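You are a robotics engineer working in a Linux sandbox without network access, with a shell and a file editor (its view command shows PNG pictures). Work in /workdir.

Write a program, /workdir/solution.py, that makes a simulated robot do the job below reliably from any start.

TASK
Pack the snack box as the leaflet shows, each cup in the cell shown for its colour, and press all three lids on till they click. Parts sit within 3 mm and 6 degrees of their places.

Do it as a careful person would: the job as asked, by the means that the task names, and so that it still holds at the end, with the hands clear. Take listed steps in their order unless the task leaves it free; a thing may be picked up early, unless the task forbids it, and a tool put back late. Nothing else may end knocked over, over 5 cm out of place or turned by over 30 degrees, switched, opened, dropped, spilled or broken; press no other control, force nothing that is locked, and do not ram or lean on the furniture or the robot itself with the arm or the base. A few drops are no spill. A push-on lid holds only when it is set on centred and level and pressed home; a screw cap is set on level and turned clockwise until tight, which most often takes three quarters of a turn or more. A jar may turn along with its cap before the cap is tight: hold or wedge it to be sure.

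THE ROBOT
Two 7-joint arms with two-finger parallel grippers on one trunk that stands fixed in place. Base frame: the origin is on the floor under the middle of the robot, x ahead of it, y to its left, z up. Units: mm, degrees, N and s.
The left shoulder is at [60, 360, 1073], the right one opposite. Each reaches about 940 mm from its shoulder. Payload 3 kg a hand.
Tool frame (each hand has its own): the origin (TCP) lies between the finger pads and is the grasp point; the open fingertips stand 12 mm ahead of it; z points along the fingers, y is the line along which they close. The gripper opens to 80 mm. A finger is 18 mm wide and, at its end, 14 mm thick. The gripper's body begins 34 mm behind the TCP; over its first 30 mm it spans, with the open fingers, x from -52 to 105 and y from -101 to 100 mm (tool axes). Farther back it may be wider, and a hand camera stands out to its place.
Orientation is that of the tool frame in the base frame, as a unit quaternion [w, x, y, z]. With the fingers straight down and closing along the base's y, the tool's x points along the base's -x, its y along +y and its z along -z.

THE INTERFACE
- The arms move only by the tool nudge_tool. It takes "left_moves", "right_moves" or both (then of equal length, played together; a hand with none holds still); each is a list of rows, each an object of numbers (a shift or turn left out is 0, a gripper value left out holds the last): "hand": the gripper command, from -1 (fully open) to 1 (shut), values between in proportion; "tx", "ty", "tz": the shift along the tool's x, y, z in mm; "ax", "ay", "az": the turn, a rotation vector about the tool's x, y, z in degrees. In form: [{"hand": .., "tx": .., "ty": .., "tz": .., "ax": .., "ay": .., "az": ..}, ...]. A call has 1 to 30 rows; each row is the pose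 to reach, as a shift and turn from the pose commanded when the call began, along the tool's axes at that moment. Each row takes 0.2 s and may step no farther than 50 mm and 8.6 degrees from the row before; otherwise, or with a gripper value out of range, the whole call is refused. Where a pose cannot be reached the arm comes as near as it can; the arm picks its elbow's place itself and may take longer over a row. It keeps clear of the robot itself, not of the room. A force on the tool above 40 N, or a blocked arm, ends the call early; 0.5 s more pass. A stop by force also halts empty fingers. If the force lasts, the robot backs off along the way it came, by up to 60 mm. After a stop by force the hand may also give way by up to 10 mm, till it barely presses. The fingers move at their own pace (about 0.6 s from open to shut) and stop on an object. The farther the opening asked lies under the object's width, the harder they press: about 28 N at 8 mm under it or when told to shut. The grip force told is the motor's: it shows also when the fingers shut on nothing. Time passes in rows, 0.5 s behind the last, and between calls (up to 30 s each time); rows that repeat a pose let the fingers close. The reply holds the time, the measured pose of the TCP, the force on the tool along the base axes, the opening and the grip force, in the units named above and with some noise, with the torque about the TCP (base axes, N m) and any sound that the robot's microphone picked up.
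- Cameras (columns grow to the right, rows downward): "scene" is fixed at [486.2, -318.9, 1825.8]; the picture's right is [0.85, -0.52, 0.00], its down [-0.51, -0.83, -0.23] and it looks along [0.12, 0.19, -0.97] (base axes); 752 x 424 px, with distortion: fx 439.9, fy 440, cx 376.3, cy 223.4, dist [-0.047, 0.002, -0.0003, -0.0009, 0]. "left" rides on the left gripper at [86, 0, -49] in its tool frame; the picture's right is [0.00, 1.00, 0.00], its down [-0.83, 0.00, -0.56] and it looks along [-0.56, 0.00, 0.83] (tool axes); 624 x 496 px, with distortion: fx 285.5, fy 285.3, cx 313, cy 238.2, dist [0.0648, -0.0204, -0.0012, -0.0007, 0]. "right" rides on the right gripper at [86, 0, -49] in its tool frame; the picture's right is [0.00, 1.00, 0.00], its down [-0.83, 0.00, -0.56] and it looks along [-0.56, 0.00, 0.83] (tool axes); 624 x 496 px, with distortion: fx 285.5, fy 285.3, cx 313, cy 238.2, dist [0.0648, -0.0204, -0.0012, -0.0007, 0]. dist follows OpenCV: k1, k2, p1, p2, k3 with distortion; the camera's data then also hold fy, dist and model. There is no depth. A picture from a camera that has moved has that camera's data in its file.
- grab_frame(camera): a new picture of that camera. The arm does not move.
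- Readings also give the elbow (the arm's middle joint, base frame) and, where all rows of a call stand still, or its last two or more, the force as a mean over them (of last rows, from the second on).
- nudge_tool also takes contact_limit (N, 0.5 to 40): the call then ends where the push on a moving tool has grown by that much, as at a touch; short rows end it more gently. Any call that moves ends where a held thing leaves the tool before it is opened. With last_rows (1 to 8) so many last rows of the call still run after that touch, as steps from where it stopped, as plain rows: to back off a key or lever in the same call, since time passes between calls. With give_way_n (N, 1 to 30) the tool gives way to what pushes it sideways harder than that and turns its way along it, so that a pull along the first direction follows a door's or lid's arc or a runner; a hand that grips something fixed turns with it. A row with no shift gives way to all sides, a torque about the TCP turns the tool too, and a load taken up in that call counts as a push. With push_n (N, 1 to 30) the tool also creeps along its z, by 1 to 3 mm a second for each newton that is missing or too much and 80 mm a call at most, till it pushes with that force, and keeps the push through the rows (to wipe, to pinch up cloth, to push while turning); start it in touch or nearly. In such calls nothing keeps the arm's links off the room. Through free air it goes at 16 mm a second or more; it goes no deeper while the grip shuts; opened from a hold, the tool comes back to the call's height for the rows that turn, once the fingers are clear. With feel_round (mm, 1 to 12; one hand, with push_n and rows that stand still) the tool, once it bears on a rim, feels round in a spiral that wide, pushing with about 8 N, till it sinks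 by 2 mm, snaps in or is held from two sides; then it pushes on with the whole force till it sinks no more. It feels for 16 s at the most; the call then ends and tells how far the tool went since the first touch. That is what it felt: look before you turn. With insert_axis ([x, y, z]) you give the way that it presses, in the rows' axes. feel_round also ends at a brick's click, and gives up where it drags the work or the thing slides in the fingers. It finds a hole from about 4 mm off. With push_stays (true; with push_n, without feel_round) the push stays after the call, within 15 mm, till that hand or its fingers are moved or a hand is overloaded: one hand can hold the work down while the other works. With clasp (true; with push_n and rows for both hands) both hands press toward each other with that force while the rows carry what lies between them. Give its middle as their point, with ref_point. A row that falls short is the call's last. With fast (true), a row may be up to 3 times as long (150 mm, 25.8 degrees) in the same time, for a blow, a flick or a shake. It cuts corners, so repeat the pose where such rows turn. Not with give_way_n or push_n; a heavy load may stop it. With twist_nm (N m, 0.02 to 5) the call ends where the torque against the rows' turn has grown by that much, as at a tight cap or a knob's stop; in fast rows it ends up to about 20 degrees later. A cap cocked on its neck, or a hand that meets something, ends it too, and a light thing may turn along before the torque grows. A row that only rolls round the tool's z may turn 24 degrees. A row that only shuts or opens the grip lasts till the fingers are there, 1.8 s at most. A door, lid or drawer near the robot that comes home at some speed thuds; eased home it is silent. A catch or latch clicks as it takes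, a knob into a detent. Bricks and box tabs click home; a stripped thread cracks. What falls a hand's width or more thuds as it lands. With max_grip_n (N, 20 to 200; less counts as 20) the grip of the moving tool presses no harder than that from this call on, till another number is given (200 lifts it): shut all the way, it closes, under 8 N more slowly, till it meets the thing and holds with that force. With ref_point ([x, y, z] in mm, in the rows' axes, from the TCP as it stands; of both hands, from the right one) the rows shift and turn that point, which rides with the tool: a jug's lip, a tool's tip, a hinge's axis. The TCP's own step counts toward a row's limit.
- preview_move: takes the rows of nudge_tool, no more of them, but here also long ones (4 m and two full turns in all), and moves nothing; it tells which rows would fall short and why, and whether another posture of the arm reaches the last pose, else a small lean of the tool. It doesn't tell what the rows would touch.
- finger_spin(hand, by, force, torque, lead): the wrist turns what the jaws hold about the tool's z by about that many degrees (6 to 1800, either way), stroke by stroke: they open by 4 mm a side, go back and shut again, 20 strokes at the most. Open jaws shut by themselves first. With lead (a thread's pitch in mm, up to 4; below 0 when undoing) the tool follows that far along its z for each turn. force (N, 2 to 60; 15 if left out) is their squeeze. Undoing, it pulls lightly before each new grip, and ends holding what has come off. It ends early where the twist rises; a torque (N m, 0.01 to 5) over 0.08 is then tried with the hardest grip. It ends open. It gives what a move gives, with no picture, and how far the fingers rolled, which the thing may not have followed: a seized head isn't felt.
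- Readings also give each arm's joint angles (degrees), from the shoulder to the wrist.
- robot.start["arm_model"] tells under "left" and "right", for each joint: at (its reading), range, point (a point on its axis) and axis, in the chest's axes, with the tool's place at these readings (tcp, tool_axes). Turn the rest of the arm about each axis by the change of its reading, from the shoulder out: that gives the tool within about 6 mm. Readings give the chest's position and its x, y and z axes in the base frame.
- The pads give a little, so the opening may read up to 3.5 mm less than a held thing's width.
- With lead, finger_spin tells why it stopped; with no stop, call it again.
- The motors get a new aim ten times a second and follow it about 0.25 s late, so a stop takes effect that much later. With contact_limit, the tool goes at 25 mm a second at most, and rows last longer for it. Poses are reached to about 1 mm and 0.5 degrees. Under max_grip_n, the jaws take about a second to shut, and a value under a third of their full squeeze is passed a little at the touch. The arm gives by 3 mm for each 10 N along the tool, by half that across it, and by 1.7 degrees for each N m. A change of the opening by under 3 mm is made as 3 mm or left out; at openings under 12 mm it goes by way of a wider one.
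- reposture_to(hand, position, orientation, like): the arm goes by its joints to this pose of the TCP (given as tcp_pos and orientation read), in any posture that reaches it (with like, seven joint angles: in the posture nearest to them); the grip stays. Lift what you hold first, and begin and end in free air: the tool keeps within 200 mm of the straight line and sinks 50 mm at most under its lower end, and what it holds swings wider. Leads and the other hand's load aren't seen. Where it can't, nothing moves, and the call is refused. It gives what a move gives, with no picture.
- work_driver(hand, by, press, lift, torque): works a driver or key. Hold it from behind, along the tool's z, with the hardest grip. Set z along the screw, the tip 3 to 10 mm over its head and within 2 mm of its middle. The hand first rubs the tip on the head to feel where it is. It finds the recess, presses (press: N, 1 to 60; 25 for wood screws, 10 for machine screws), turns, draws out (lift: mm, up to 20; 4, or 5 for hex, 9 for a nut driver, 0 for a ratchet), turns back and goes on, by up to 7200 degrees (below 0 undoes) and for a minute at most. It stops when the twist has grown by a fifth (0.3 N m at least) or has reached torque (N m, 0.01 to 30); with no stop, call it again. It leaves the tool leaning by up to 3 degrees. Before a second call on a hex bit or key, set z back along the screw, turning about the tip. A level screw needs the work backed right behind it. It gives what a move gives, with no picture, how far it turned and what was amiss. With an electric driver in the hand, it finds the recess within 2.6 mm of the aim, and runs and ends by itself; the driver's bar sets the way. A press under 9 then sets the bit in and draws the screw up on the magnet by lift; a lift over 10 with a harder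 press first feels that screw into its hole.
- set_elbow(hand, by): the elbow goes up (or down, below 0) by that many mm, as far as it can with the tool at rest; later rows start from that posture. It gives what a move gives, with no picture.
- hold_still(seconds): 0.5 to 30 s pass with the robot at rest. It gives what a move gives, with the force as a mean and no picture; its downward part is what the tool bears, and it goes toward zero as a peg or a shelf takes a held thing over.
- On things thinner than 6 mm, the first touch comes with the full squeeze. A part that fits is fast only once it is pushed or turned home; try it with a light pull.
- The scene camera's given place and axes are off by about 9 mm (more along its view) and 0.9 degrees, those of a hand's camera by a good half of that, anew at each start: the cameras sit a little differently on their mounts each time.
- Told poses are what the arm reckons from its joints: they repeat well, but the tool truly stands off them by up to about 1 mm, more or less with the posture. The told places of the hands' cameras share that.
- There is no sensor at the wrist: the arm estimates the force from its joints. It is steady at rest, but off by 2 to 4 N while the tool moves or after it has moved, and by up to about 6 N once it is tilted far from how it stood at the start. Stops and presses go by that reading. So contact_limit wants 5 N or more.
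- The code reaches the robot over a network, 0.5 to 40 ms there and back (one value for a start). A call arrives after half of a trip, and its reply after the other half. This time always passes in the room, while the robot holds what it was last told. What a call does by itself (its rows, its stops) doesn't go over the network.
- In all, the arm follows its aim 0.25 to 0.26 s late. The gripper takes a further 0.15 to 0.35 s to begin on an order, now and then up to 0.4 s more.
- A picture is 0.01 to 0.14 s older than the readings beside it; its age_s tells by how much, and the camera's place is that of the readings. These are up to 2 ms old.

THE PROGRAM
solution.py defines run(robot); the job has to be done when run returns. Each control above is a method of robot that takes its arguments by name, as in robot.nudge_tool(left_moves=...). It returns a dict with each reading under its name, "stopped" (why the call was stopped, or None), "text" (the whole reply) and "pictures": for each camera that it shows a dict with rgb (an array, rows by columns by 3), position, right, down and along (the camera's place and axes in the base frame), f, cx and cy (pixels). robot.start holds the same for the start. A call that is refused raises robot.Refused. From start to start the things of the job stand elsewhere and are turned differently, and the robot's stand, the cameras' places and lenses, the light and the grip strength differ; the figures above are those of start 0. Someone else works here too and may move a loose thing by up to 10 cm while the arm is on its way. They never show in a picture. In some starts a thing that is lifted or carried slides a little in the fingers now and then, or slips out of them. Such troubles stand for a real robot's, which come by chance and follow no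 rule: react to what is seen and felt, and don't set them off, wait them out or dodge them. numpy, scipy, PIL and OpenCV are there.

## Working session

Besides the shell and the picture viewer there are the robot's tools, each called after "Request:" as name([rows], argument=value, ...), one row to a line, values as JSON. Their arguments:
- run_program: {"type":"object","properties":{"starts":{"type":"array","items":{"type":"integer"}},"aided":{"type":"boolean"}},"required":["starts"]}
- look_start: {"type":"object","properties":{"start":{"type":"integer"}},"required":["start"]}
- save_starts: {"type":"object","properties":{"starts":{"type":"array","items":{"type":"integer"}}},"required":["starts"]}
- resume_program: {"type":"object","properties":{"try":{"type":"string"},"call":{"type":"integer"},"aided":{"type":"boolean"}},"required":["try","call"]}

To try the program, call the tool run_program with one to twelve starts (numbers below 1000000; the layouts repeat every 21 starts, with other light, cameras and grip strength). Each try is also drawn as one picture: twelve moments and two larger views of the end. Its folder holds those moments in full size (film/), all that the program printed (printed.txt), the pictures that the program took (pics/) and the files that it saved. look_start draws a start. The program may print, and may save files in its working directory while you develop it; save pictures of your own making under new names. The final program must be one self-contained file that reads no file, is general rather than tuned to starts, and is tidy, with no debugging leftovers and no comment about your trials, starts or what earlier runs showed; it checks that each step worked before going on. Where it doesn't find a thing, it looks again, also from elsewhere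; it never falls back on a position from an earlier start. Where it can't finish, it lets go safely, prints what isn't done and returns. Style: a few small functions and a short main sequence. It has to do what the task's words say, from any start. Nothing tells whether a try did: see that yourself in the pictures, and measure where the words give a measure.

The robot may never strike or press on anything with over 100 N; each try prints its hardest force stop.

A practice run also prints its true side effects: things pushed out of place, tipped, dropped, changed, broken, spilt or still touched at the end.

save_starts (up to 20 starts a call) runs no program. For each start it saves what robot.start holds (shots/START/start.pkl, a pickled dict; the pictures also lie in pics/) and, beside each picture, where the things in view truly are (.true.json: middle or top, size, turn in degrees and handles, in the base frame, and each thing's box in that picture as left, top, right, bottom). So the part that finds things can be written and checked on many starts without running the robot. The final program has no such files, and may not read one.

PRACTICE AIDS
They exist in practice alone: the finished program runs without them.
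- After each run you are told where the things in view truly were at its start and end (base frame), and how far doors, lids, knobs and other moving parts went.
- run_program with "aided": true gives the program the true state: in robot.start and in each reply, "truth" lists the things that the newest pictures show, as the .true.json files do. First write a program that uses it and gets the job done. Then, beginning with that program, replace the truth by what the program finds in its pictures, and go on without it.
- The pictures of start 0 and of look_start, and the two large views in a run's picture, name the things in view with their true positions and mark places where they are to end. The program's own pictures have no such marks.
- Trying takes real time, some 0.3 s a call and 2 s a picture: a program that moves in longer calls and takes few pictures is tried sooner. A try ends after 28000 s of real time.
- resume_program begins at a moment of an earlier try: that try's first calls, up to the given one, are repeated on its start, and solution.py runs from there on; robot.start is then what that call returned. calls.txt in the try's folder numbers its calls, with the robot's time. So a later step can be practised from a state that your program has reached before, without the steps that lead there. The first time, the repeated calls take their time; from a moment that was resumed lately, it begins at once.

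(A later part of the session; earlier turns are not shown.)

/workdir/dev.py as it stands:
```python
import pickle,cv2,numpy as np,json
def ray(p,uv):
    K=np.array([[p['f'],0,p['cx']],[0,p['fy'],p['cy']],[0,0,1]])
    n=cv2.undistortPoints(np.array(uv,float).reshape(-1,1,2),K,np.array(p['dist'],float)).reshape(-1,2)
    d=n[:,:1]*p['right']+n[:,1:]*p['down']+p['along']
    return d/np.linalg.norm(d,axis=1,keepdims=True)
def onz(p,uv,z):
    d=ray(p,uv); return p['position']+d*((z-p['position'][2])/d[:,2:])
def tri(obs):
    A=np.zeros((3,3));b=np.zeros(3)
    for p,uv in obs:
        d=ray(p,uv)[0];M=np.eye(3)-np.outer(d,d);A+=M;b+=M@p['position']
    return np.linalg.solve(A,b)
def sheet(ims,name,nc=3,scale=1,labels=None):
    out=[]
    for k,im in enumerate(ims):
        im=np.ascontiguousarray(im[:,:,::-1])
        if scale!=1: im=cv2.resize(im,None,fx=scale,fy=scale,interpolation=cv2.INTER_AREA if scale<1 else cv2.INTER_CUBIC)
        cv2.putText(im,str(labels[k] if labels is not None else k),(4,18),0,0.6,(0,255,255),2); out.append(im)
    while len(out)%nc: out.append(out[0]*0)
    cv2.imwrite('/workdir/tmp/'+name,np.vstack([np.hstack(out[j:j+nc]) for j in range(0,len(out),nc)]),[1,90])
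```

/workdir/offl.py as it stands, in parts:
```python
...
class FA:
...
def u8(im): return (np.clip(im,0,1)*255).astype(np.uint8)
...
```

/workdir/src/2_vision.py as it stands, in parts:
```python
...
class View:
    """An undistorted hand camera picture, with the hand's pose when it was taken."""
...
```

View /workdir/runs/007_start1/film.png

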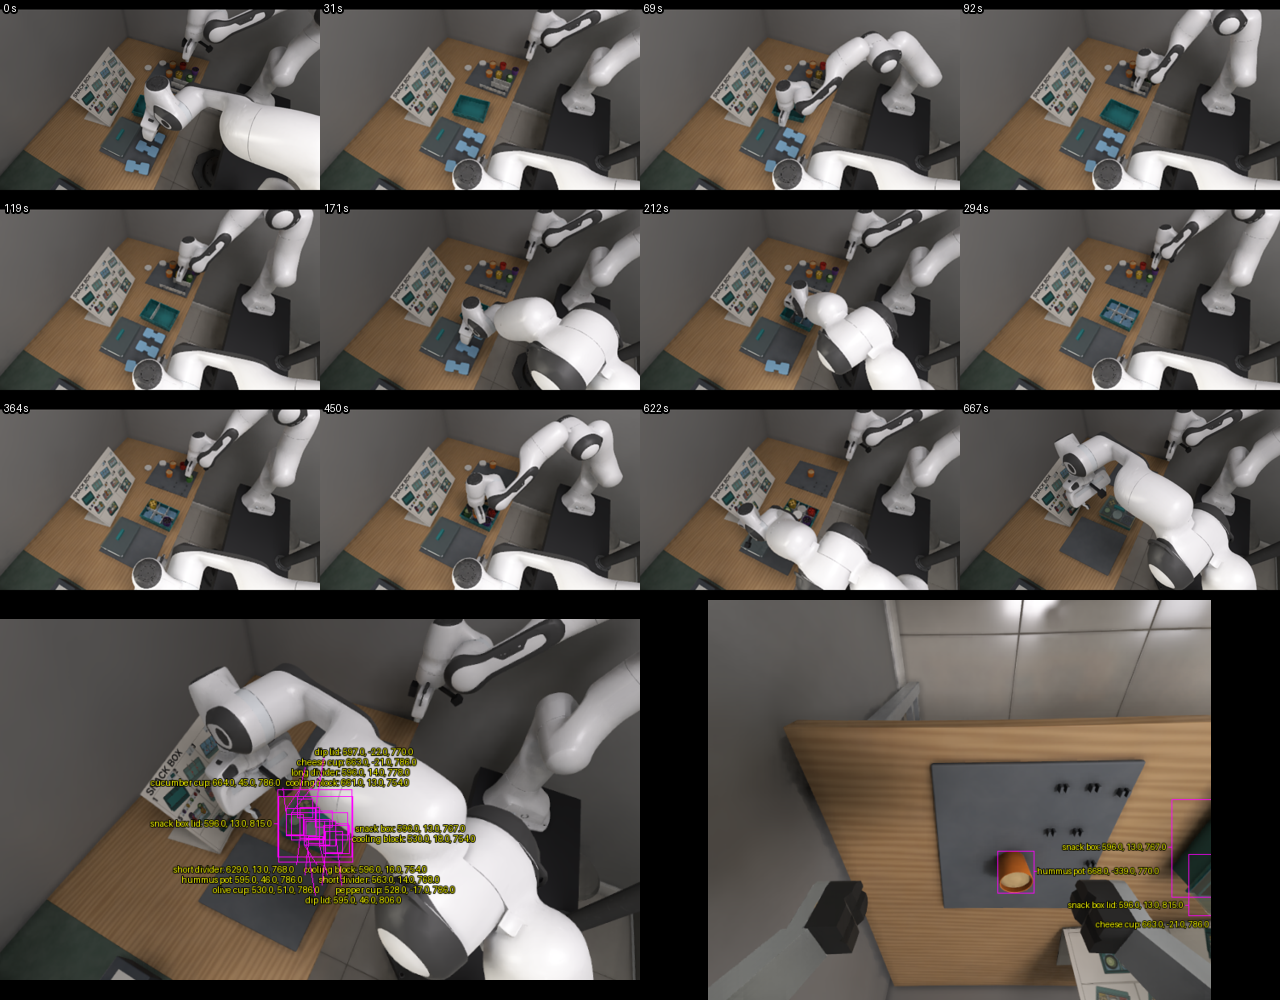

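```bash
cd /workdir && cut -c1-260 runs/007_start1/printed.txt | sed 's/: the force on the tool changed by as much.*//' | head -215
```

```text
[13] calib left [ 83.5  -0.3 -51.3 -26.6 -26.6  86.4] (660.9,0.7,739.2) y8.4 t0.0
[34] calib right [ 80.2  -4.2 -40.8 -26.5 -26.6  86.4] (660.5,0.5,738.6) y9.0 t0.0
[40] loose [('cooling block', '(564.0,358.3,747.9) y15.2 t2.0'), ('cooling block', '(564.6,157.7,748.0) y0.8 t1.3'), ('cooling block', '(563.5,245.6,748.5) y0.5 t4.0'), ('box lid', '(734.8,249.0,747.5) y-89.8 t0.2'), ('short divider', '(557.9,-241.2,747.7) y1.
   [42] right t65.4 {} [650.3, 66.8, 826.7] F [1.1, 0.5, -0.1] open 23.9 0.1 
   [43] right t67.3 {'contact_limit': 7} [650.0, 67.1, 795.9] F [0.9, -0.1, -0.3] open 23.9 0.0 
   [44] right t68.6 {} [650.0, 67.2, 796.1] F [1.4, -0.2, 0.7] open 3.2 30.7 
   [45] right t71.7 {'contact_limit': 12} [593.0, 87.3, 796.3] F [1.2, 0.4, -0.3] open 3.2 31.6 
   [46] right t73.2 {} [593.0, 87.3, 796.3] F [0.8, -0.5, -0.6] open 24.1 0.1 
   [49] right t76.9 {} [593.4, 87.6, 836.2] F [0.5, 1.0, -0.2] open 80.0 0.0 
[52] n0 box box (591.2,19.0,738.4) y-1.7 t0.0 sup [] off [ 1.2 -0.9 -0.2 -0.   0.   1.3] | true-est [ 0.8 -0.   1.6] y-3.0 t0
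[56] n1 pick short divider (559.2,-245.3,747.8) y1.2 t0.4 sup [1.0, 1.0] | true-est [0.7 0.3 0.2] y0.0 t0
   [56] right t85.5 {} [558.6, -245.3, 845.1] F [1.1, 0.4, -0.2] open 19.2 0.1 
   [60] right t90.3 {'contact_limit': 7} [559.0, -245.7, 789.0] F [1.8, 0.9, -0.4] open 19.2 0.0 
   [64] right t94.5 {} [559.1, -245.2, 790.2] F [1.3, 1.2, -0.6] open 2.7 31.1 
[69] n2 held short divider (624.5,18.4,802.5) y89.8 t0.6 sup [0.89] off [ 1.  -0.3 -0.8 -0.  -0.3  0.9] | true-est [ 0.3 -0.2  0.5] y88.0 t1
[69] n3 box box (591.5,18.7,739.0) y-1.5 t0.0 sup [0.94] | true-est [0.5 0.3 1. ] y-3.0 t0
   [72] right t105.5 {'contact_limit': 7} [623.9, 17.4, 786.0] F [0.3, 1.0, 0.5] open 2.7 31.3 stopped in row 13 (right hand)
[73] short by 1.1929782133230447 [-0.2  0.2]
   [73] right t106.9 {} [623.8, 17.4, 786.0] F [0.6, 0.9, 0.1] open 12.7 0.0 
   [76] right t111.2 {} [623.5, 17.1, 834.0] F [1.0, -0.3, 0.0] open 80.0 0.0 
[79] n4 after short divider (624.8,17.3,741.6) y88.4 t0.4 sup [1.0] off [-0.8  0.   0.   0.4  0.  -0.1] | true-est [ 0.  -0.3  2.4] y87.0 t0
[83] n5 pick short divider (558.9,-285.2,747.9) y1.3 t0.5 sup [1.0, 1.0] | true-est [0.9 0.1 0.1] y0.0 t0
   [83] right t120.4 {} [559.1, -285.0, 844.6] F [2.0, -0.2, 0.0] open 18.8 0.0 
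   [87] right t125.2 {'contact_limit': 7} [559.2, -285.2, 790.4] F [0.9, 0.2, -0.4] open 18.8 0.0 
   [91] right t129.2 {} [559.3, -284.7, 790.4] F [0.5, -0.3, 3.1] open 2.7 31.2 
[96] n6 held short divider (558.8,20.2,803.1) y89.7 t0.2 sup [0.89] off [ 0.2 -0.7  0.8 -0.3 -0.2  1. ] | true-est [ 0.3 -0.1 -1.1] y89.0 t0
[96] n7 box box (591.9,20.3,739.2) y-1.4 t0.0 sup [0.96] | true-est [ 0.1 -1.3  0.8] y-3.0 t0
   [99] right t140.6 {'contact_limit': 7} [558.8, 20.7, 786.3] F [0.9, 0.8, -0.9] open 2.7 31.2 stopped in row 13 (right hand)
[100] short by 2.9264096910962962 [ 0.3 -0.4]
   [100] right t142.1 {} [558.7, 20.7, 786.3] F [1.0, 0.8, -1.0] open 12.7 0.1 
   [103] right t146.6 {} [558.8, 21.1, 834.5] F [0.2, 0.6, -1.0] open 80.0 0.0 
[106] n8 after short divider (558.3,19.4,741.7) y88.8 t0.0 sup [1.0] off [-0.3  0.2  0.1 -0.  -0.   0.2] | true-est [0.7 1.6 2.3] y88.0 t0
[112] n9 pick cooling block (564.0,158.7,748.4) y0.6 t0.6 sup [0.95, 0.9] | true-est [-0.1  0.2 -0.4] y-90.0 t0
   [112] left t160.2 {} [563.6, 159.5, 817.3] F [-0.2, 0.0, 0.6] open 46.0 0.2 
   [116] left t165.0 {'contact_limit': 7} [563.8, 158.8, 763.1] F [-0.3, -0.3, 3.2] open 46.0 0.1 
   [120] left t169.3 {} [563.5, 158.8, 762.3] F [0.4, 0.1, 0.0] open 29.8 27.3 
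[125] n10 held cooling block (525.0,19.7,801.4) y-91.2 t0.2 sup [0.95] off [ 1.2  0.5 -0.8 -0.1  0.2  0.3] | true-est [0.  0.3 0.6] y178.0 t0
[125] n11 box box (592.6,19.9,738.8) y-2.1 t0.0 sup [1.0] | true-est [ 0.4 -0.9  1.2] y-3.0 t0
   [126] left t176.8 {'contact_limit': 7} [526.3, 23.3, 805.3] F [0.9, 0.2, 3.1] open 29.8 27.6 stopped in row 4 (left hand)
[127] short by 48.738944733030166 [ 0.9 -0.2]
   [127] left t178.3 {} [525.4, 22.9, 805.2] F [0.3, -0.7, 1.9] open 34.8 0.0 
   [130] left t182.6 {} [525.7, 23.9, 849.8] F [-0.1, 1.3, 0.0] open 79.6 0.0 
[133] n12 after cooling block (523.7,22.4,741.6) y88.0 t0.2 sup [0.47] off [ 0.   0.7 -0.1  0.2  0.   0.1] | true-est [2.3 0.6 2.4] y177.0 t0
[137] n13 pick cooling block (563.9,246.8,747.9) y0.7 t0.7 sup [0.97, 0.9] | true-est [0.1 0.1 0.1] y-90.0 t0
   [137] left t191.5 {} [562.8, 246.8, 817.1] F [-1.4, -1.2, -0.5] open 45.6 0.1 
   [141] left t196.3 {'contact_limit': 7} [564.1, 247.4, 761.3] F [-0.8, -1.3, 1.9] open 45.6 0.1 
   [145] left t200.5 {} [564.5, 246.6, 762.3] F [-1.3, 1.0, 1.0] open 29.8 28.7 
[150] n14 held cooling block (591.5,20.0,802.3) y-92.1 t0.4 sup [0.59] off [-0.   0.3 -0.5 -0.2  0.   0.2] | true-est [-0.6  1.  -0.3] y177.0 t1
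[150] n15 box box (590.9,19.2,739.4) y-2.0 t0.0 sup [1.0] | true-est [ 1.1 -0.2  0.6] y-3.0 t0
   [153] left t210.6 {'contact_limit': 7} [589.6, 19.4, 786.2] F [-1.2, 0.3, 1.8] open 29.8 28.3 stopped in row 7 (left hand)
[154] short by 29.240864113523116 [-1.   0.2]
   [154] left t212.1 {} [589.6, 19.3, 786.4] F [-0.4, -1.1, 3.2] open 34.8 0.0 
   [157] left t216.0 {} [590.0, 19.2, 833.7] F [-0.9, 0.0, -0.2] open 80.0 0.1 
[160] n16 after cooling block (589.4,20.3,742.0) y87.9 t0.1 sup [0.65] off [ 0.5  0.4 -0.1 -0.1  0.  -0.1] | true-est [ 0.7 -0.3  2. ] y177.0 t0
[165] n17 pick cooling block (565.5,359.2,747.8) y15.2 t0.0 sup [0.98, 0.93] | true-est [ 0.5 -0.2  0.2] y-75.0 t0
   [165] left t226.4 {} [565.0, 359.1, 816.3] F [-2.1, -0.9, 0.1] open 46.0 0.0 
   [169] left t231.2 {'contact_limit': 7} [565.1, 359.5, 761.9] F [-1.8, -2.6, 0.4] open 46.0 0.1 
   [173] left t235.4 {} [565.5, 358.6, 761.7] F [0.2, -0.3, 0.9] open 29.8 27.5 
[178] n18 held cooling block (656.5,16.2,802.0) y-92.1 t0.2 sup [0.6] off [ 0.5  0.3  0.1 -0.2  0.3  0.3] | true-est [-0.5  0.9 -0. ] y177.0 t0
[178] n19 box box (590.2,18.5,739.6) y-2.1 t0.0 sup [1.0] | true-est [-0.2  0.5  0.4] y-3.0 t0
   [181] left t245.3 {'contact_limit': 7} [657.3, 16.1, 805.2] F [1.1, 0.6, 0.6] open 29.8 27.8 stopped in row 3 (left hand)
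[182] short by 48.76346937823723 [ 0.8 -0.5]
   [182] left t246.6 {} [656.9, 16.6, 805.3] F [1.7, -0.2, 0.2] open 35.0 0.1 
   [185] left t250.8 {} [656.8, 16.6, 850.0] F [-0.6, -1.0, -1.7] open 80.0 0.0 
[188] n20 after cooling block (656.8,16.9,742.0) y87.9 t0.0 sup [0.37] off [ 0.6  1.7 -0.   0.   0.   0.1] | true-est [ 0.2 -0.9  2. ] y177.0 t0
[193] n21 pick long divider (599.2,-205.7,747.9) y1.3 t0.7 sup [1.0, 1.0] | true-est [0.7 0.7 0.4] y0.0 t0
   [193] right t263.3 {} [599.0, -206.0, 825.6] F [0.0, 0.3, -0.4] open 19.4 0.0 
   [197] right t268.1 {'contact_limit': 7} [599.2, -205.8, 771.3] F [0.3, 0.6, 0.4] open 19.4 0.0 
   [201] right t272.3 {} [599.2, -206.0, 770.7] F [0.4, 2.1, 0.2] open 2.5 31.8 
[206] n22 held long divider (593.2,18.6,801.9) y-1.4 t3.2 sup [0.7] off [ 1.7 -0.3 -1.  -0.1 -3.4  0.8] | true-est [-0.4  0.4  1.4] y-2.0 t0
[206] n23 box box (590.7,18.0,739.0) y-1.3 t0.0 sup [1.0] | true-est [1.3 1.  1. ] y-3.0 t0
   [208] right t280.9 {'contact_limit': 7} [590.5, 18.4, 804.7] F [1.6, -0.9, -1.1] open 2.5 30.9 stopped in row 6 (right hand)
[209] short by 18.665738652966297 [0. 0.]
   [209] right t282.2 {} [590.0, 18.8, 804.6] F [0.9, 1.4, -1.1] open 12.5 0.1 
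   [212] right t286.5 {} [589.7, 18.5, 849.2] F [0.9, 1.3, -2.4] open 80.0 0.0 
[215] n24 after long divider (590.5,18.3,761.6) y-1.6 t0.0 sup [0.92] off [-0.6 -0.1  0.1  0.  -0.  -0.2] | true-est [1.5 0.7 2.6] y-3.0 t0
[219] n25 pick olive cup (507.6,-438.6,747.3) y-0.0 t1.1 sup [1.0, 0.87] | true-est [0.7 0.4 0.7] y-25.0 t0
   [219] right t295.5 {} [507.3, -438.3, 847.9] F [0.5, 0.8, 0.5] open 67.1 0.0 
   [223] right t300.2 {'contact_limit': 7} [508.1, -437.9, 791.9] F [0.8, 1.1, 0.7] open 67.1 0.2 
   [227] right t304.5 {} [508.0, -438.0, 792.4] F [1.5, 0.2, 0.4] open 50.5 26.5 
[232] n26 held olive cup (525.8,53.3,814.9) y43.7 t1.8 sup [0.63] off [-0.5 -0.4  0.1 -0.5  1.6 -0. ] | true-est [-0.2 -0.9  1.1] y19.0 t0
[232] n27 box box (592.6,20.1,738.9) y-1.2 t0.0 sup [1.0] | true-est [-0.6 -1.1  1.1] y-3.0 t0
   [235] right t317.2 {'contact_limit': 7} [527.0, 55.3, 808.5] F [0.6, 0.5, 0.5] open 50.5 26.4 stopped in row 12 (right hand)
[236] short by 1.654964767805268 [0.7 0.9]
   [236] right t318.7 {} [527.0, 55.3, 808.5] F [0.4, 0.8, -0.1] open 60.4 0.0 
   [239] right t322.6 {} [526.4, 55.9, 853.3] F [1.2, -0.2, -0.6] open 79.4 0.1 
[242] n28 after olive cup (525.6,53.9,762.0) y-1.5 t0.2 sup [1.0] off [-0.3  0.2  0.4  0.2  0.1 -0.1] | true-est [1.4 1.2 2. ] y19.0 t0
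[246] n29 pick cheese cup (605.9,-348.4,747.0) y0.0 t1.5 sup [1.0, 1.0] | true-est [0.6 0.3 1. ] y-90.0 t0
   [246] right t330.4 {} [604.7, -349.0, 848.8] F [0.9, 0.3, 0.2] open 66.5 0.0 
   [250] right t335.2 {'contact_limit': 7} [605.5, -349.0, 791.3] F [1.1, 1.0, 0.0] open 66.5 0.0 
   [254] right t339.4 {} [606.3, -348.6, 792.6] F [-0.2, 0.0, -1.0] open 50.5 28.1 
[259] n30 held cheese cup (656.9,-17.1,813.2) y43.7 t0.3 sup [0.87] off [-0.2 -0.4 -0.6 -0.3 -0.  -0. ] | true-est [ 0.2 -0.1  1.8] y-46.0 t0
[259] n31 box box (592.8,18.1,738.3) y-2.3 t0.0 sup [0.99] | true-est [-0.8  0.9  1.7] y-3.0 t0
   [262] right t350.9 {'contact_limit': 7} [658.4, -16.5, 808.5] F [0.5, -0.5, 0.6] open 50.2 27.0 stopped in row 12 (right hand)
[263] short by 1.62221870293115 [0.4 1.3]
   [263] right t352.2 {} [658.4, -16.6, 808.4] F [0.6, -0.7, 0.1] open 60.2 0.0 
   [266] right t356.1 {} [658.7, -16.8, 853.2] F [2.0, 1.0, -0.1] open 80.0 0.2 
[269] n32 after cheese cup (659.4,-16.5,761.3) y-1.4 t0.3 sup [0.99] off [ 2.2  0.1  0.   0.  -0.3  0.1] | true-est [-1.3 -0.5  2.7] y-40.0 t0
[273] n33 pick cucumber cup (521.7,-348.8,747.0) y0.0 t1.3 sup [1.0, 1.0] | true-est [0.8 0.7 1. ] y-90.0 t0
   [273] right t363.6 {} [520.6, -348.8, 847.9] F [0.6, 0.7, 0.1] open 67.1 0.0 
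   [277] right t368.5 {'contact_limit': 7} [521.3, -348.6, 791.9] F [1.2, 0.1, -1.4] open 67.1 0.0 
   [281] right t372.7 {} [522.1, -348.7, 792.2] F [1.1, -0.5, -0.1] open 50.5 26.9 
[286] n34 held cucumber cup (659.3,50.1,815.5) y43.8 t0.6 sup [0.57] off [-0.7 -0.2  0.7  0.2  0.4 -0. ] | true-est [ 0.5 -0.2  0.5] y-46.0 t1
[286] n35 box box (592.9,16.8,739.1) y-1.5 t0.0 sup [0.87] | true-est [-0.9  2.2  0.9] y-3.0 t0
   [288] right t383.8 {'contact_limit': 7} [661.0, 49.7, 808.0] F [0.9, 0.5, 0.2] open 50.5 26.5 stopped in row 12 (right hand)
[289] short by 1.5903596262371593 [0.7 0.7]
   [289] right t385.3 {} [661.0, 49.6, 808.0] F [0.9, 0.4, 0.4] open 60.6 0.1 
   [292] right t389.2 {} [661.2, 49.6, 853.1] F [0.8, 0.2, -1.1] open 79.6 0.1 
[295] n36 after cucumber cup (660.2,50.1,761.9) y-1.2 t0.1 sup [0.83] off [ 1.2 -0.4  0.2  0.1 -0.   0.2] | true-est [ 0.8 -1.   2.1] y-47.0 t0
[299] n37 pick pepper cup (612.2,-452.4,746.7) y-0.0 t0.8 sup [0.92, 1.0] | true-est [0.9 0.1 1.3] y-39.0 t0
   [299] right t399.1 {} [612.5, -451.6, 847.8] F [-0.2, 0.1, -0.4] open 66.7 0.2 
   [303] right t403.9 {'contact_limit': 7} [611.8, -452.0, 791.3] F [-0.6, 0.6, 0.4] open 66.7 0.1 
   [307] right t408.1 {} [612.5, -452.7, 792.4] F [0.7, 0.4, 0.4] open 50.0 26.1 
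[312] n38 held pepper cup (524.1,-14.8,814.9) y43.6 t1.6 sup [0.97] off [-0.8 -0.1 -0.1 -0.1  1.5 -0. ] | true-est [-0.4 -0.7  1.1] y79.0 t0
[312] n39 box box (591.0,20.1,738.7) y-1.3 t0.0 sup [0.86] | true-est [ 1.  -1.1  1.3] y-3.0 t0
   [315] right t420.5 {'contact_limit': 7} [524.4, -11.5, 808.5] F [1.8, 0.1, 0.4] open 50.0 26.4 stopped in row 12 (right hand)
[316] short by 1.6927663018173007 [0.9 0.6]
   [316] right t421.8 {} [524.4, -11.5, 808.5] F [1.7, 0.2, 0.5] open 60.0 0.1 
   [319] right t425.7 {} [523.9, -12.0, 853.4] F [0.8, 0.4, -0.8] open 80.0 0.1 
[322] n40 after pepper cup (524.3,-14.6,762.3) y-1.4 t0.0 sup [1.0] off [-0.1 -0.8  0.7  0.   0.   0. ] | true-est [-0.3  2.6  1.7] y79.0 t0
[326] n41 pick hummus pot (677.8,-330.9,746.9) y0.0 t1.6 sup [1.0, 1.0] | true-est [ 0.8 -0.1  1.1] y-6.0 t0
   [326] right t433.6 {} [677.3, -330.7, 847.8] F [1.0, -0.2, -0.4] open 67.1 0.0 
   [330] right t438.4 {'contact_limit': 7} [677.6, -330.3, 792.8] F [1.4, -0.4, 0.9] open 67.1 0.1 
   [334] right t442.7 {} [678.0, -330.6, 791.8] F [0.3, -0.4, -1.0] open 50.4 25.7 
[339] n42 held hummus pot (593.0,50.8,814.3) y43.9 t0.4 sup [0.95] off [ 0.  -0.5  0.2 -0.2 -0.2 -0. ] | true-est [ 0.2 -0.8  1.7] y38.0 t0
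[339] n43 box box (593.0,18.6,739.1) y-1.1 t0.0 sup [0.81] | true-est [-1.   0.4  0.9] y-3.0 t0
   [342] right t454.7 {'contact_limit': 7} [593.6, 53.0, 807.7] F [1.8, -0.4, -0.2] open 50.4 26.6 stopped in row 12 (right hand)
[343] short by 0.8080329284016443 [0.1 0.6]
   [343] right t456.2 {} [593.5, 53.0, 807.6] F [1.8, -0.5, 0.0] open 60.4 0.2 
   [346] right t459.9 {} [592.9, 52.5, 852.5] F [1.1, -0.2, 0.3] open 80.0 0.0 
[349] n44 after hummus pot (592.3,52.6,762.1) y-1.5 t0.3 sup [1.0] off [ 0.2  0.5  0.3  0.3 -0.1 -0. ] | true-est [ 1.8 -0.5  1.9] y37.0 t0
[353] n45 pick hummus pot (690.1,-431.0,746.7) y0.0 t1.2 sup [1.0, 1.0] | true-est [ 0.4 -0.1  1.3] y-90.0 t0
   [353] right t467.8 {} [689.8, -431.2, 848.1] F [0.5, 0.8, 0.0] open 67.1 0.0 
   [357] right t472.6 {'contact_limit': 7} [690.1, -430.8, 792.2] F [0.4, 0.8, 0.4] open 67.1 0.2 
   [361] right t476.9 {} [689.1, -430.8, 792.1] F [0.3, -0.8, -1.4] open 50.7 27.0 
   [363] right t479.8 {} [656.9, -295.7, 866.7] F [1.6, 1.1, -0.4] open 42.0 0.2 stopped in row 6 (right hand): the held thing left the tool; the commanded pose is now the measured one
[365] n46 held hummus pot (655.3,-296.9,822.2) y14.3 t2.0 sup [0.04] off [-2.1 -0.8  0.5 -0.8  2.2  0. ] | true-est [ 12.1 -42.6 -74.2] y-82.0 t0
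[365] n47 box box (591.2,18.6,738.8) y-1.5 t0.0 sup [0.09] | true-est [0.8 0.4 1.2] y-3.0 t0
   [368] right t489.3 {'contact_limit': 7} [590.4, -15.3, 804.0] F [1.2, 0.9, 0.0] open 42.0 0.0 
[369] short by -2.803793875964061 [ 0.1 -0.4]
   [369] right t490.6 {} [590.3, -15.0, 804.1] F [0.6, 1.0, -0.1] open 59.9 0.0 
   [372] right t494.5 {} [590.4, -15.5, 849.3] F [1.1, 0.0, -0.5] open 80.0 0.1 
[375] n48 after hummus pot (594.4,-20.3,761.8) y-0.1 t0.0 sup [0.0] off [ 0.  0.  0. -0. -0. -0.] | true-est [ 0.6 68.3  2.2] y38.0 t0
[380] n49 pick dip lid (864.7,-339.9,738.2) y-0.0 t0.7 sup [1.0, 0.99] | true-est [ 0.3 -1.1  1.8] y-58.0 t0
   [380] right t506.1 {} [864.5, -340.9, 809.3] F [0.7, 0.0, -1.0] open 73.9 0.0 
   [384] right t510.9 {'contact_limit': 7} [864.4, -340.1, 753.3] F [1.5, 0.6, 0.5] open 73.9 0.0 
   [388] right t515.6 {} [864.3, -340.1, 753.2] F [1.8, 1.8, 0.4] open 56.4 30.6 
[393] n50 held dip lid (594.8,46.9,814.5) y44.7 t0.5 sup [0.95] off [ 0.3 -0.3  0.7  0.6 -0.  -0.1] | true-est [0.1 0.2 1.5] y-148.0 t0
[393] n51 box box (595.2,13.1,739.0) y-0.1 t0.0 sup [0.66] | true-est [-0.2 -0.1  1. ] y-1.0 t0
   [396] right t526.7 {'contact_limit': 7} [595.5, 46.9, 813.7] F [0.6, -0.3, 0.7] open 56.4 30.4 stopped in row 5 (right hand)
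[397] short by 3.019535106086437 [0.8 0.2]
   [397] right t528.2 {} [595.5, 46.9, 813.8] F [0.4, -0.1, -0.1] open 67.5 0.0 
   [399] right t531.4 {} [595.4, 46.4, 858.5] F [1.9, 0.9, -0.2] open 0.0 24.5 
   [403] right t537.0 {'contact_limit': 6} [596.3, 46.6, 824.0] F [0.9, 0.9, 0.6] open 0.0 23.8 heard: snap / stopped in row 10 (right hand)
   [404] right t539.5 {'push_n': 10} [596.5, 46.9, 823.7] F [0.1, -0.7, 8.7] open 0.0 24.4 
[405] press 10 3.7375111868257136
   [405] right t542.0 {'push_n': 16} [597.3, 47.6, 823.7] F [-0.9, -1.3, 15.5] open 0.0 23.9 
[406] press 16 3.7375111868257136
   [406] right t544.5 {'push_n': 22} [597.8, 48.1, 823.6] F [-0.4, -0.5, 21.7] open 0.0 24.0 
[407] press 22 3.637511186825691
   [407] right t547.0 {'push_n': 30} [598.5, 48.8, 823.3] F [-1.3, -1.6, 30.2] open 0.0 23.9 
[408] press 30 3.3375111868256226
   [410] right t550.9 {} [592.3, 44.9, 834.2] F [1.6, -0.6, -0.5] open 80.0 0.1 
[413] n52 after dip lid (592.8,46.6,796.0) y-0.1 t0.0 sup [0.93] off [-1.9 -0.2  0.2  0.   0.   0.1] | true-est [ 0.2 -0.6  4. ] y-148.0 t0
[417] n53 pick dip lid (777.0,-430.8,746.4) y0.0 t0.1 sup [1.0, 1.0] | true-est [1.  0.8 1.6] y-90.0 t0
   [417] right t559.0 {} [777.7, -430.7, 816.5] F [1.4, 0.0, -0.1] open 73.9 0.2 
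   [421] right t563.8 {'contact_limit': 7} [776.9, -430.6, 760.3] F [1.5, 0.7, 0.1] open 73.9 0.0 
   [422] right t565.3 {} [776.9, -430.7, 760.2] F [1.7, 0.3, -0.1] open 57.4 25.5 
[427] n54 held dip lid (594.6,-21.5,819.8) y44.9 t4.2 sup [0.64] off [-1.4 -0.5  4.7  0.  -4.2 -0. ] | true-est [ 1.7  1.8 -2.8] y-35.0 t0
[427] n55 box box (597.1,17.4,738.8) y-0.6 t0.0 sup [0.6] | true-est [-2.1 -3.4  1.2] y-1.0 t0
   [430] right t576.9 {'contact_limit': 7} [598.2, -13.5, 806.2] F [0.9, 0.6, 1.4] open 56.4 30.9 stopped in row 5 (right hand)
[431] short by 1.1948338343007663 [0.3 0.7]
   [431] right t578.4 {} [598.2, -13.5, 806.1] F [0.9, 0.8, 0.4] open 67.5 0.2 
   [433] right t581.6 {} [598.1, -13.7, 850.6] F [1.5, 0.4, -0.5] open 0.0 21.8 
   [437] right t587.6 {'contact_limit': 6} [596.1, -16.4, 812.0] F [1.1, 0.2, 0.0] open 0.0 22.5 
   [438] right t590.1 {'push_n': 10} [597.2, -15.8, 787.7] F [0.1, -0.1, 8.5] open 0.0 22.1 
[439] press 10 -32.127831370365016
   [439] right t592.7 {'push_n': 16} [597.7, -15.6, 787.6] F [-2.8, -2.1, 16.6] open 0.0 22.1 
[440] press 16 -32.22783137036504
   [440] right t595.2 {'push_n': 22} [598.4, -15.1, 787.4] F [-3.1, -0.8, 21.5] open 0.0 22.6 
[441] press 22 -32.427831370365084
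   [441] right t597.7 {'push_n': 30} [599.0, -15.0, 787.4] F [-5.2, -2.8, 29.4] open 0.0 21.8 
[442] press 30 -32.427831370365084
   [444] right t602.2 {} [594.6, -17.8, 833.9] F [0.1, 0.7, -0.4] open 79.6 0.1 
[447] n56 after dip lid (597.3,-21.0,795.7) y-0.3 t0.1 sup [0.43] off [ 2.1 -0.9 -0.1 -0.   0.1 -0.1] | true-est [ -0.3  -1.  -31.7] y-29.0 t0
[452] n57 pick box lid (733.5,248.5,747.4) y-89.0 t2.3 sup [1.0, 0.9] | true-est [ 1.4 -0.9  0.7] y-90.0 t0
   [452] left t615.4 {} [734.2, 247.8, 857.8] F [-0.7, -1.5, 1.7] open 30.4 0.1 
   [455] left t619.3 {'contact_limit': 7} [733.7, 248.7, 802.8] F [0.0, -0.7, 0.5] open 30.4 0.0 
   [459] left t623.5 {} [733.4, 248.7, 803.2] F [-2.4, -2.2, 0.5] open 15.8 30.9 
[464] n58 held box lid (592.5,14.7,817.6) y-0.5 t1.2 sup [0.58] off [-2.9  0.4  3.6 -0.1  1.2 -0.2] | true-est [ 3.8 -0.7 -3.6] y0.0 t0
[464] n59 box box (595.3,13.4,738.7) y-0.2 t0.0 sup [0.0] | true-est [0.7 0.6 1.3] y-1.0 t0
   [467] left t633.3 {'contact_limit': 7} [597.1, 12.8, 845.0] F [-0.3, 1.0, -1.1] open 15.8 31.6 stopped in row 6 (left hand)
[468] short by 10.801570517588289 [ 0.  -0.1]
   [468] left t634.8 {} [597.2, 12.8, 845.1] F [0.5, 0.2, -0.2] open 22.6 0.0 
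   [470] left t637.8 {} [597.1, 13.1, 890.3] F [-1.1, -1.0, 0.7] open 0.0 23.7 
   [474] left t643.4 {'contact_limit': 6} [595.5, 13.2, 857.5] F [-1.0, -1.4, 2.0] open 0.0 24.1 heard: snap / stopped in row 11 (left hand)
   [475] left t645.9 {'push_n': 10} [595.6, 13.2, 857.4] F [-2.7, 0.9, 9.8] open 0.0 24.2 
[476] press 10 2.680033479814142
   [476] left t648.4 {'push_n': 16} [595.8, 13.1, 857.4] F [-5.5, 2.9, 17.4] open 0.0 23.7 
[477] press 16 2.680033479814142
   [477] left t650.9 {'push_n': 22} [596.0, 13.0, 857.4] F [-5.1, 1.7, 20.9] open 0.0 23.9 
[478] press 22 2.680033479814142
   [478] left t653.4 {'push_n': 30} [596.2, 12.7, 857.3] F [-8.7, 4.3, 30.2] open 0.0 24.1 
[479] press 30 2.5800334798141193
   [481] left t657.3 {} [594.4, 13.7, 869.8] F [0.3, 0.1, 0.4] open 80.0 0.1 
Traceback (most recent call last):
  File "solution.py", line 769, in run
    _run(Tap(robot))
    ~~~~^^^^^^^^^^^^
  File "solution.py", line 722, in run
    pack(bench, kind, slot)
    ~~~~^^^^^^^^^^^^^^^^^^^
  File "solution.py", line 680, in pack
    view = find_box(bench, arm)
  File "solution.py", line 503, in find_box
```

```bash
cd /workdir && cat > rel.py <<'E'
import pickle,sys,numpy as np
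np.set_printoptions(linewidth=250,suppress=True,precision=1)
start,LOG,NOTES=pickle.load(open(sys.argv[1]+'/log.pkl','rb'))
last={}
for i,(n,k,r) in enumerate(LOG):
    if n!='grab_frame' or 'truth' not in r: continue
    th=r['truth']; th=th['things'] if isinstance(th,dict) else th
    b=[t for t in th if t['name']=='snack box']
    if not b: continue
    b=b[0]; a=np.radians(b['yaw']); R=np.array([[np.cos(a),np.sin(a)],[-np.sin(a),np.cos(a)]])
    s=[]
    for t in th:
        d=R@(np.array(t['centre'][:2])-b['centre'][:2])
        if t is not b and abs(d[0])<100 and abs(d[1])<67 and t['centre'][2]<790 and 'divider' not in t['name']:
            s.append((t['name'].split()[0][:4],round(d[0],1),round(d[1],1)))
    s=' '.join(f'{a}({x},{y})' for a,x,y in sorted(s))
    line=f"{b['centre'][:2]} {b['yaw']} {s}"
    if line!=last: print(i,line)
    last=line
print(th[0]); print(type(r['truth']), r['truth'].keys() if isinstance(r['truth'],dict) else '')
E
python3 rel.py runs/007_start1; python3 -c "
import json,glob
f=sorted(glob.glob('shots/1/pics/*true.json'))[0]; d=json.load(open(f)); print(type(d), list(d.keys()) if isinstance(d,dict) else ''); print({k:v for k,v in d.items() if k!='things'})"
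```

```text
2 [661.0, 0.0] 8.0 
51 [592.0, 19.0] -3.0 
105 [593.0, 19.0] -3.0 
132 [592.0, 19.0] -3.0 cool(-66.1,0.5)
159 [590.0, 19.0] -3.0 cool(-66.1,0.5) cool(-0.1,1.0)
187 [592.0, 19.0] -3.0 cool(-66.1,-0.5) cool(-0.1,1.0) cool(65.1,0.4)
241 [592.0, 19.0] -3.0 cool(-66.1,-0.5) cool(-0.1,1.0) cool(65.1,0.4) oliv(-66.8,32.5)
268 [592.0, 19.0] -3.0 chee(67.8,-32.5) cool(-66.1,-0.5) cool(-0.1,1.0) cool(65.1,0.4) oliv(-66.8,32.5)
294 [592.0, 19.0] -3.0 chee(67.8,-32.5) cool(-66.1,-0.5) cool(-0.1,1.0) cool(65.1,0.4) cucu(67.3,33.6) oliv(-66.8,32.5)
321 [592.0, 19.0] -3.0 chee(67.8,-32.5) cool(-66.1,-0.5) cool(-0.1,1.0) cool(65.1,0.4) cucu(67.3,33.6) oliv(-66.8,32.5) pepp(-66.3,-34.5)
348 [592.0, 19.0] -3.0 chee(67.8,-32.5) cool(-66.1,-0.5) cool(-0.1,1.0) cool(65.1,0.4) cucu(67.3,33.6) humm(0.3,33.1) oliv(-66.8,32.5) pepp(-66.3,-34.5)
374 [595.0, 13.0] -1.0 chee(66.6,-32.8) cool(-67.1,3.8) cool(-1.0,2.0) cool(65.0,1.1) cucu(67.4,33.2) humm(-0.6,35.0) oliv(-66.7,36.8) pepp(-67.5,-31.2)
412 [595.0, 14.0] -1.0 chee(67.6,-33.8) cool(-67.1,2.8) cool(-0.0,2.0) cool(65.0,0.1) cucu(67.4,33.2) humm(-2.6,32.0) oliv(-66.6,35.8) pepp(-67.5,-31.2)
446 [596.0, 14.0] -1.0 chee(66.6,-32.8) cool(-67.1,2.8) cool(-0.0,2.0) cool(65.0,0.1) cucu(67.4,33.2) dip(1.6,-36.0) humm(-2.6,32.0) oliv(-66.6,35.8) pepp(-67.5,-31.2)
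483 [596.0, 13.0] -1.0 chee(67.6,-32.8) cool(-66.1,3.8) cool(-0.1,3.0) cool(65.0,1.1) cucu(67.4,33.2) dip(1.6,-35.0) humm(-1.6,33.0) oliv(-66.7,36.8) pepp(-67.5,-31.2)
{'name': 'snack box', 'centre': [596.0, 13.0, 767.0], 'size': [214.0, 148.0, 54.0], 'yaw': -1.0, 'tilt': 0, 'foot_top_z': [740.0, 794.0]}
<class 'list'> 
<class 'dict'> ['time_s', 'things']
{'time_s': 0.0}
```

```bash
cd /workdir && cat > lg.py <<'E'
from offl import *
import sys
def load(run):
    global start,LOG,NOTES
    start,LOG,NOTES=pickle.load(open(glob.glob(f'/workdir/runs/{run}*')[0]+'/log.pkl','rb')); return start,LOG,NOTES
KINDS={k.name:k for k in list(globals().values()) if isinstance(k,Kind)}
def pic(i): return list(LOG[i][2]['pictures'].values())[0]
def mkview(i,hand,mount,gap): return View(pic(i),FA(hand,mount,gap))
def truth(i):
    t=LOG[i][2].get('truth',[]); return t['things'] if isinstance(t,dict) else t
E
python3 - <<'E'
from lg import *
start,LOG,NOTES=load('007')
ims=[];lab=[]
for n in (2,8,10,20,22,24,44,54,58):
    what,name,T,vs=NOTES[n]
    v=mkview(*vs[0]); ims.append(u8(v.rgb*1.3)); lab.append(f'{n} {what} {name}')
sheet(ims,'a.jpg',3,1,lab)
E
```

```text
(no output)
```

View /workdir/tmp/a.jpg

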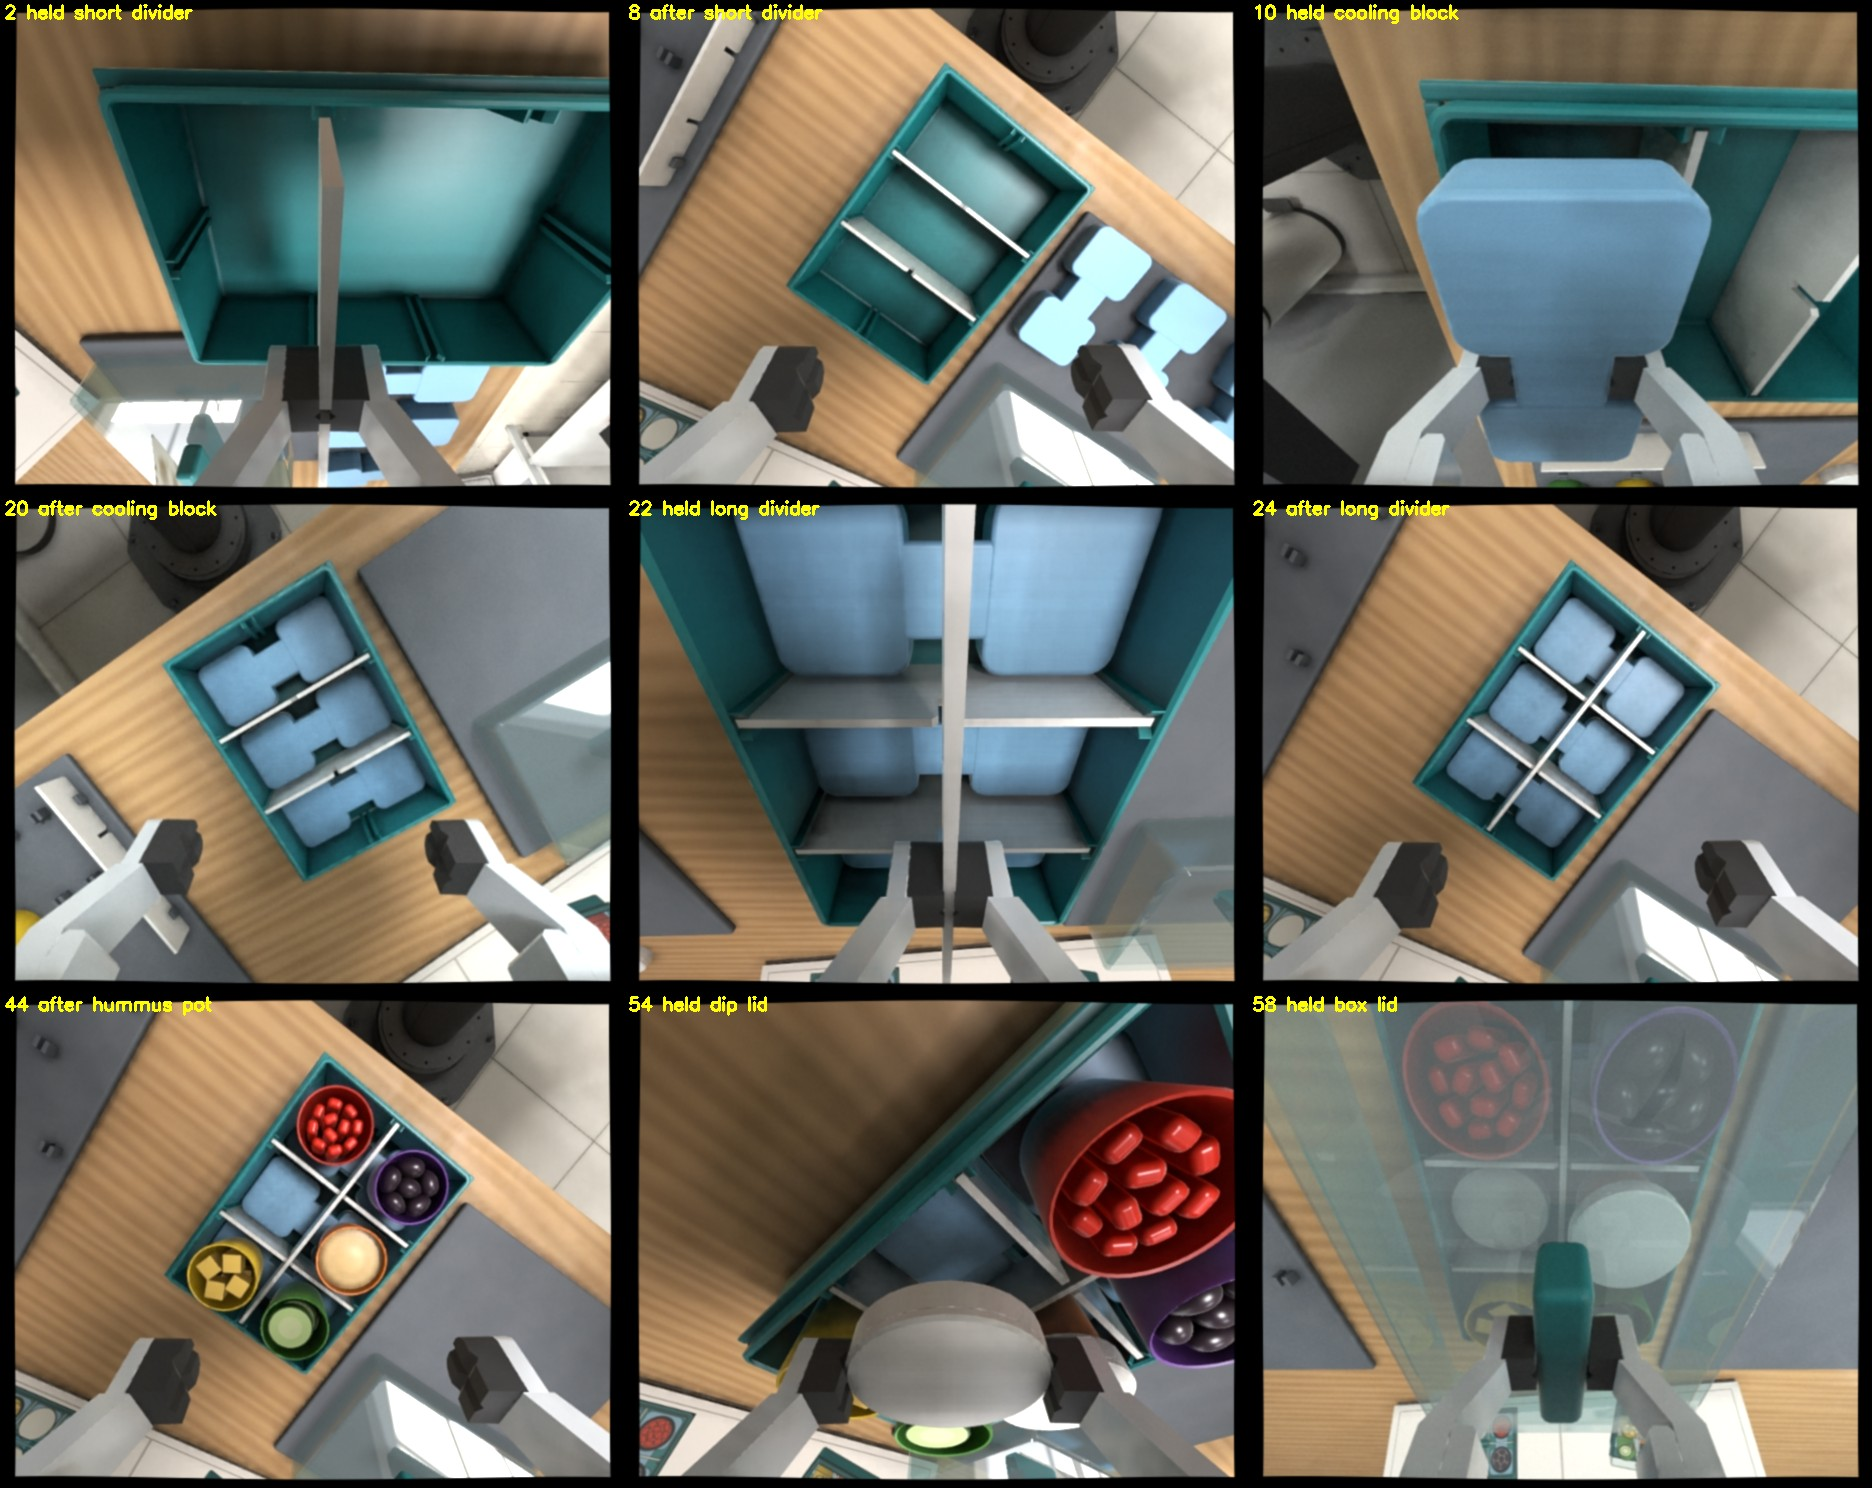

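```bash
cd /workdir && python3 - <<'E'
from lg import *
start,LOG,NOTES=load('007')
for i in (363,403,72): print({k:v for k,v in LOG[i][2].items() if k in('stopped','heard','sound')}, [k for k in LOG[i][2] if not k.startswith(('left','right'))])
import json
for s in range(20):
    th={}
    for f in glob.glob(f'shots/{s}/pics/*true.json'):
        for t in json.load(open(f))['things']: th[(t['name'],tuple(t['centre']))]=t
    def g(n): return [(int(t['centre'][0]),int(t['centre'][1]),int(t['yaw'])) for t in th.values() if t['name']==n]
    print(s,'box',g('snack box'),'short',g('short divider'),'long',g('long divider'),'lid',g('snack box lid'))
E
```

```text
{'stopped': 'stopped in row 6 (right hand): the held thing left the tool; the commanded pose is now the measured one'} ['stopped', 'text', 't', 'chest position', 'chest axes', 'stopped in row 6 (right hand)', 'truth', 'pictures']
{'stopped': "stopped in row 10 (right hand): the force on the tool changed by as much as was asked; the commanded pose now lies on the row's line, as far along as the tool got", 'heard': 'snap'} ['stopped', 'text', 't', 'chest position', 'chest axes', 'heard', 'stopped in row 10 (right hand)', 'truth', 'pictures']
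{'stopped': "stopped in row 13 (right hand): the force on the tool changed by as much as was asked; the commanded pose now lies on the row's line, as far along as the tool got"} ['stopped', 'text', 't', 'chest position', 'chest axes', 'stopped in row 13 (right hand)', 'truth', 'pictures']
0 box [(687, -25, 174)] short [(630, -246, -1), (630, -286, -1)] long [(671, -206, -1)] lid [(789, 218, -99)]
1 box [(661, 0, 8)] short [(560, -245, 0), (560, -285, 0)] long [(600, -205, 0)] lid [(736, 247, -90)]
2 box [(662, 85, -101)] short [(560, -145, 0), (560, -185, 0)] long [(600, -105, 0)] lid [(750, 355, 84)]
3 box [(604, 59, -179)] short [(440, -168, 4), (443, -207, 4)] long [(477, -125, 4)] lid [(625, 355, -90)]
4 box [(639, 77, -72)] short [(545, -147, 1), (545, -187, 1)] long [(584, -107, 1)] lid [(725, 352, -92)]
5 box [(722, 107, 178)] short [(653, -162, 0), (654, -202, 0)] long [(693, -122, 0)] lid [(833, 353, -97)]
6 box [(805, -49, 17)] short [(657, -247, -1), (656, -287, -1)] long [(698, -207, -1)] lid [(825, 255, -90)]
7 box [(732, -69, -166)] short [(660, -245, 0), (660, -285, 0)] long [(700, -205, 0)] lid [(821, 258, -87)]
8 box [(716, 8, 6)] short [(610, -195, 0), (610, -235, 0)] long [(650, -155, 0)] lid [(773, 292, -90)]
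9 box [(677, -29, -56)] short [(560, -245, 0), (560, -285, 0)] long [(600, -205, 0)] lid [(725, 255, -90)]
10 box [(674, 59, -96)] short [(557, -165, 2), (558, -205, 2)] long [(595, -124, 2)] lid [(742, 336, -89)]
11 box [(702, 63, 82)] short [(617, -150, 1), (618, -190, 1)] long [(656, -109, 1)] lid [(795, 330, -95)]
12 box [(518, 10, 111)] short [(410, -195, 0), (410, -235, 0)] long [(450, -155, 0)] lid [(593, 307, -90)]
13 box [(719, -65, -12)] short [(643, -265, 2), (644, -305, 2)] long [(681, -224, 2)] lid [(831, 251, -89)]
14 box [(672, 52, -72)] short [(612, -151, -2), (611, -191, -2)] long [(654, -113, -2)] lid [(782, 344, -99)]
15 box [(681, 78, -153)] short [(560, -145, 0), (560, -185, 0)] long [(600, -105, 0)] lid [(734, 356, -86)]
16 box [(636, 24, 168)] short [(536, -211, 3), (538, -251, 3)] long [(575, -169, 3)] lid [(737, 306, -93)]
17 box [(771, 31, 26)] short [(594, -212, 3), (596, -252, 3)] long [(631, -169, 3)] lid [(790, 309, -90)]
18 box [(480, 4, -143)] short [(415, -201, 2), (416, -241, 2)] long [(454, -160, 2)] lid [(588, 304, -82)]
19 box [(811, 60, -97)] short [(660, -145, 0), (660, -185, 0)] long [(700, -105, 0)] lid [(836, 336, -92)]
```

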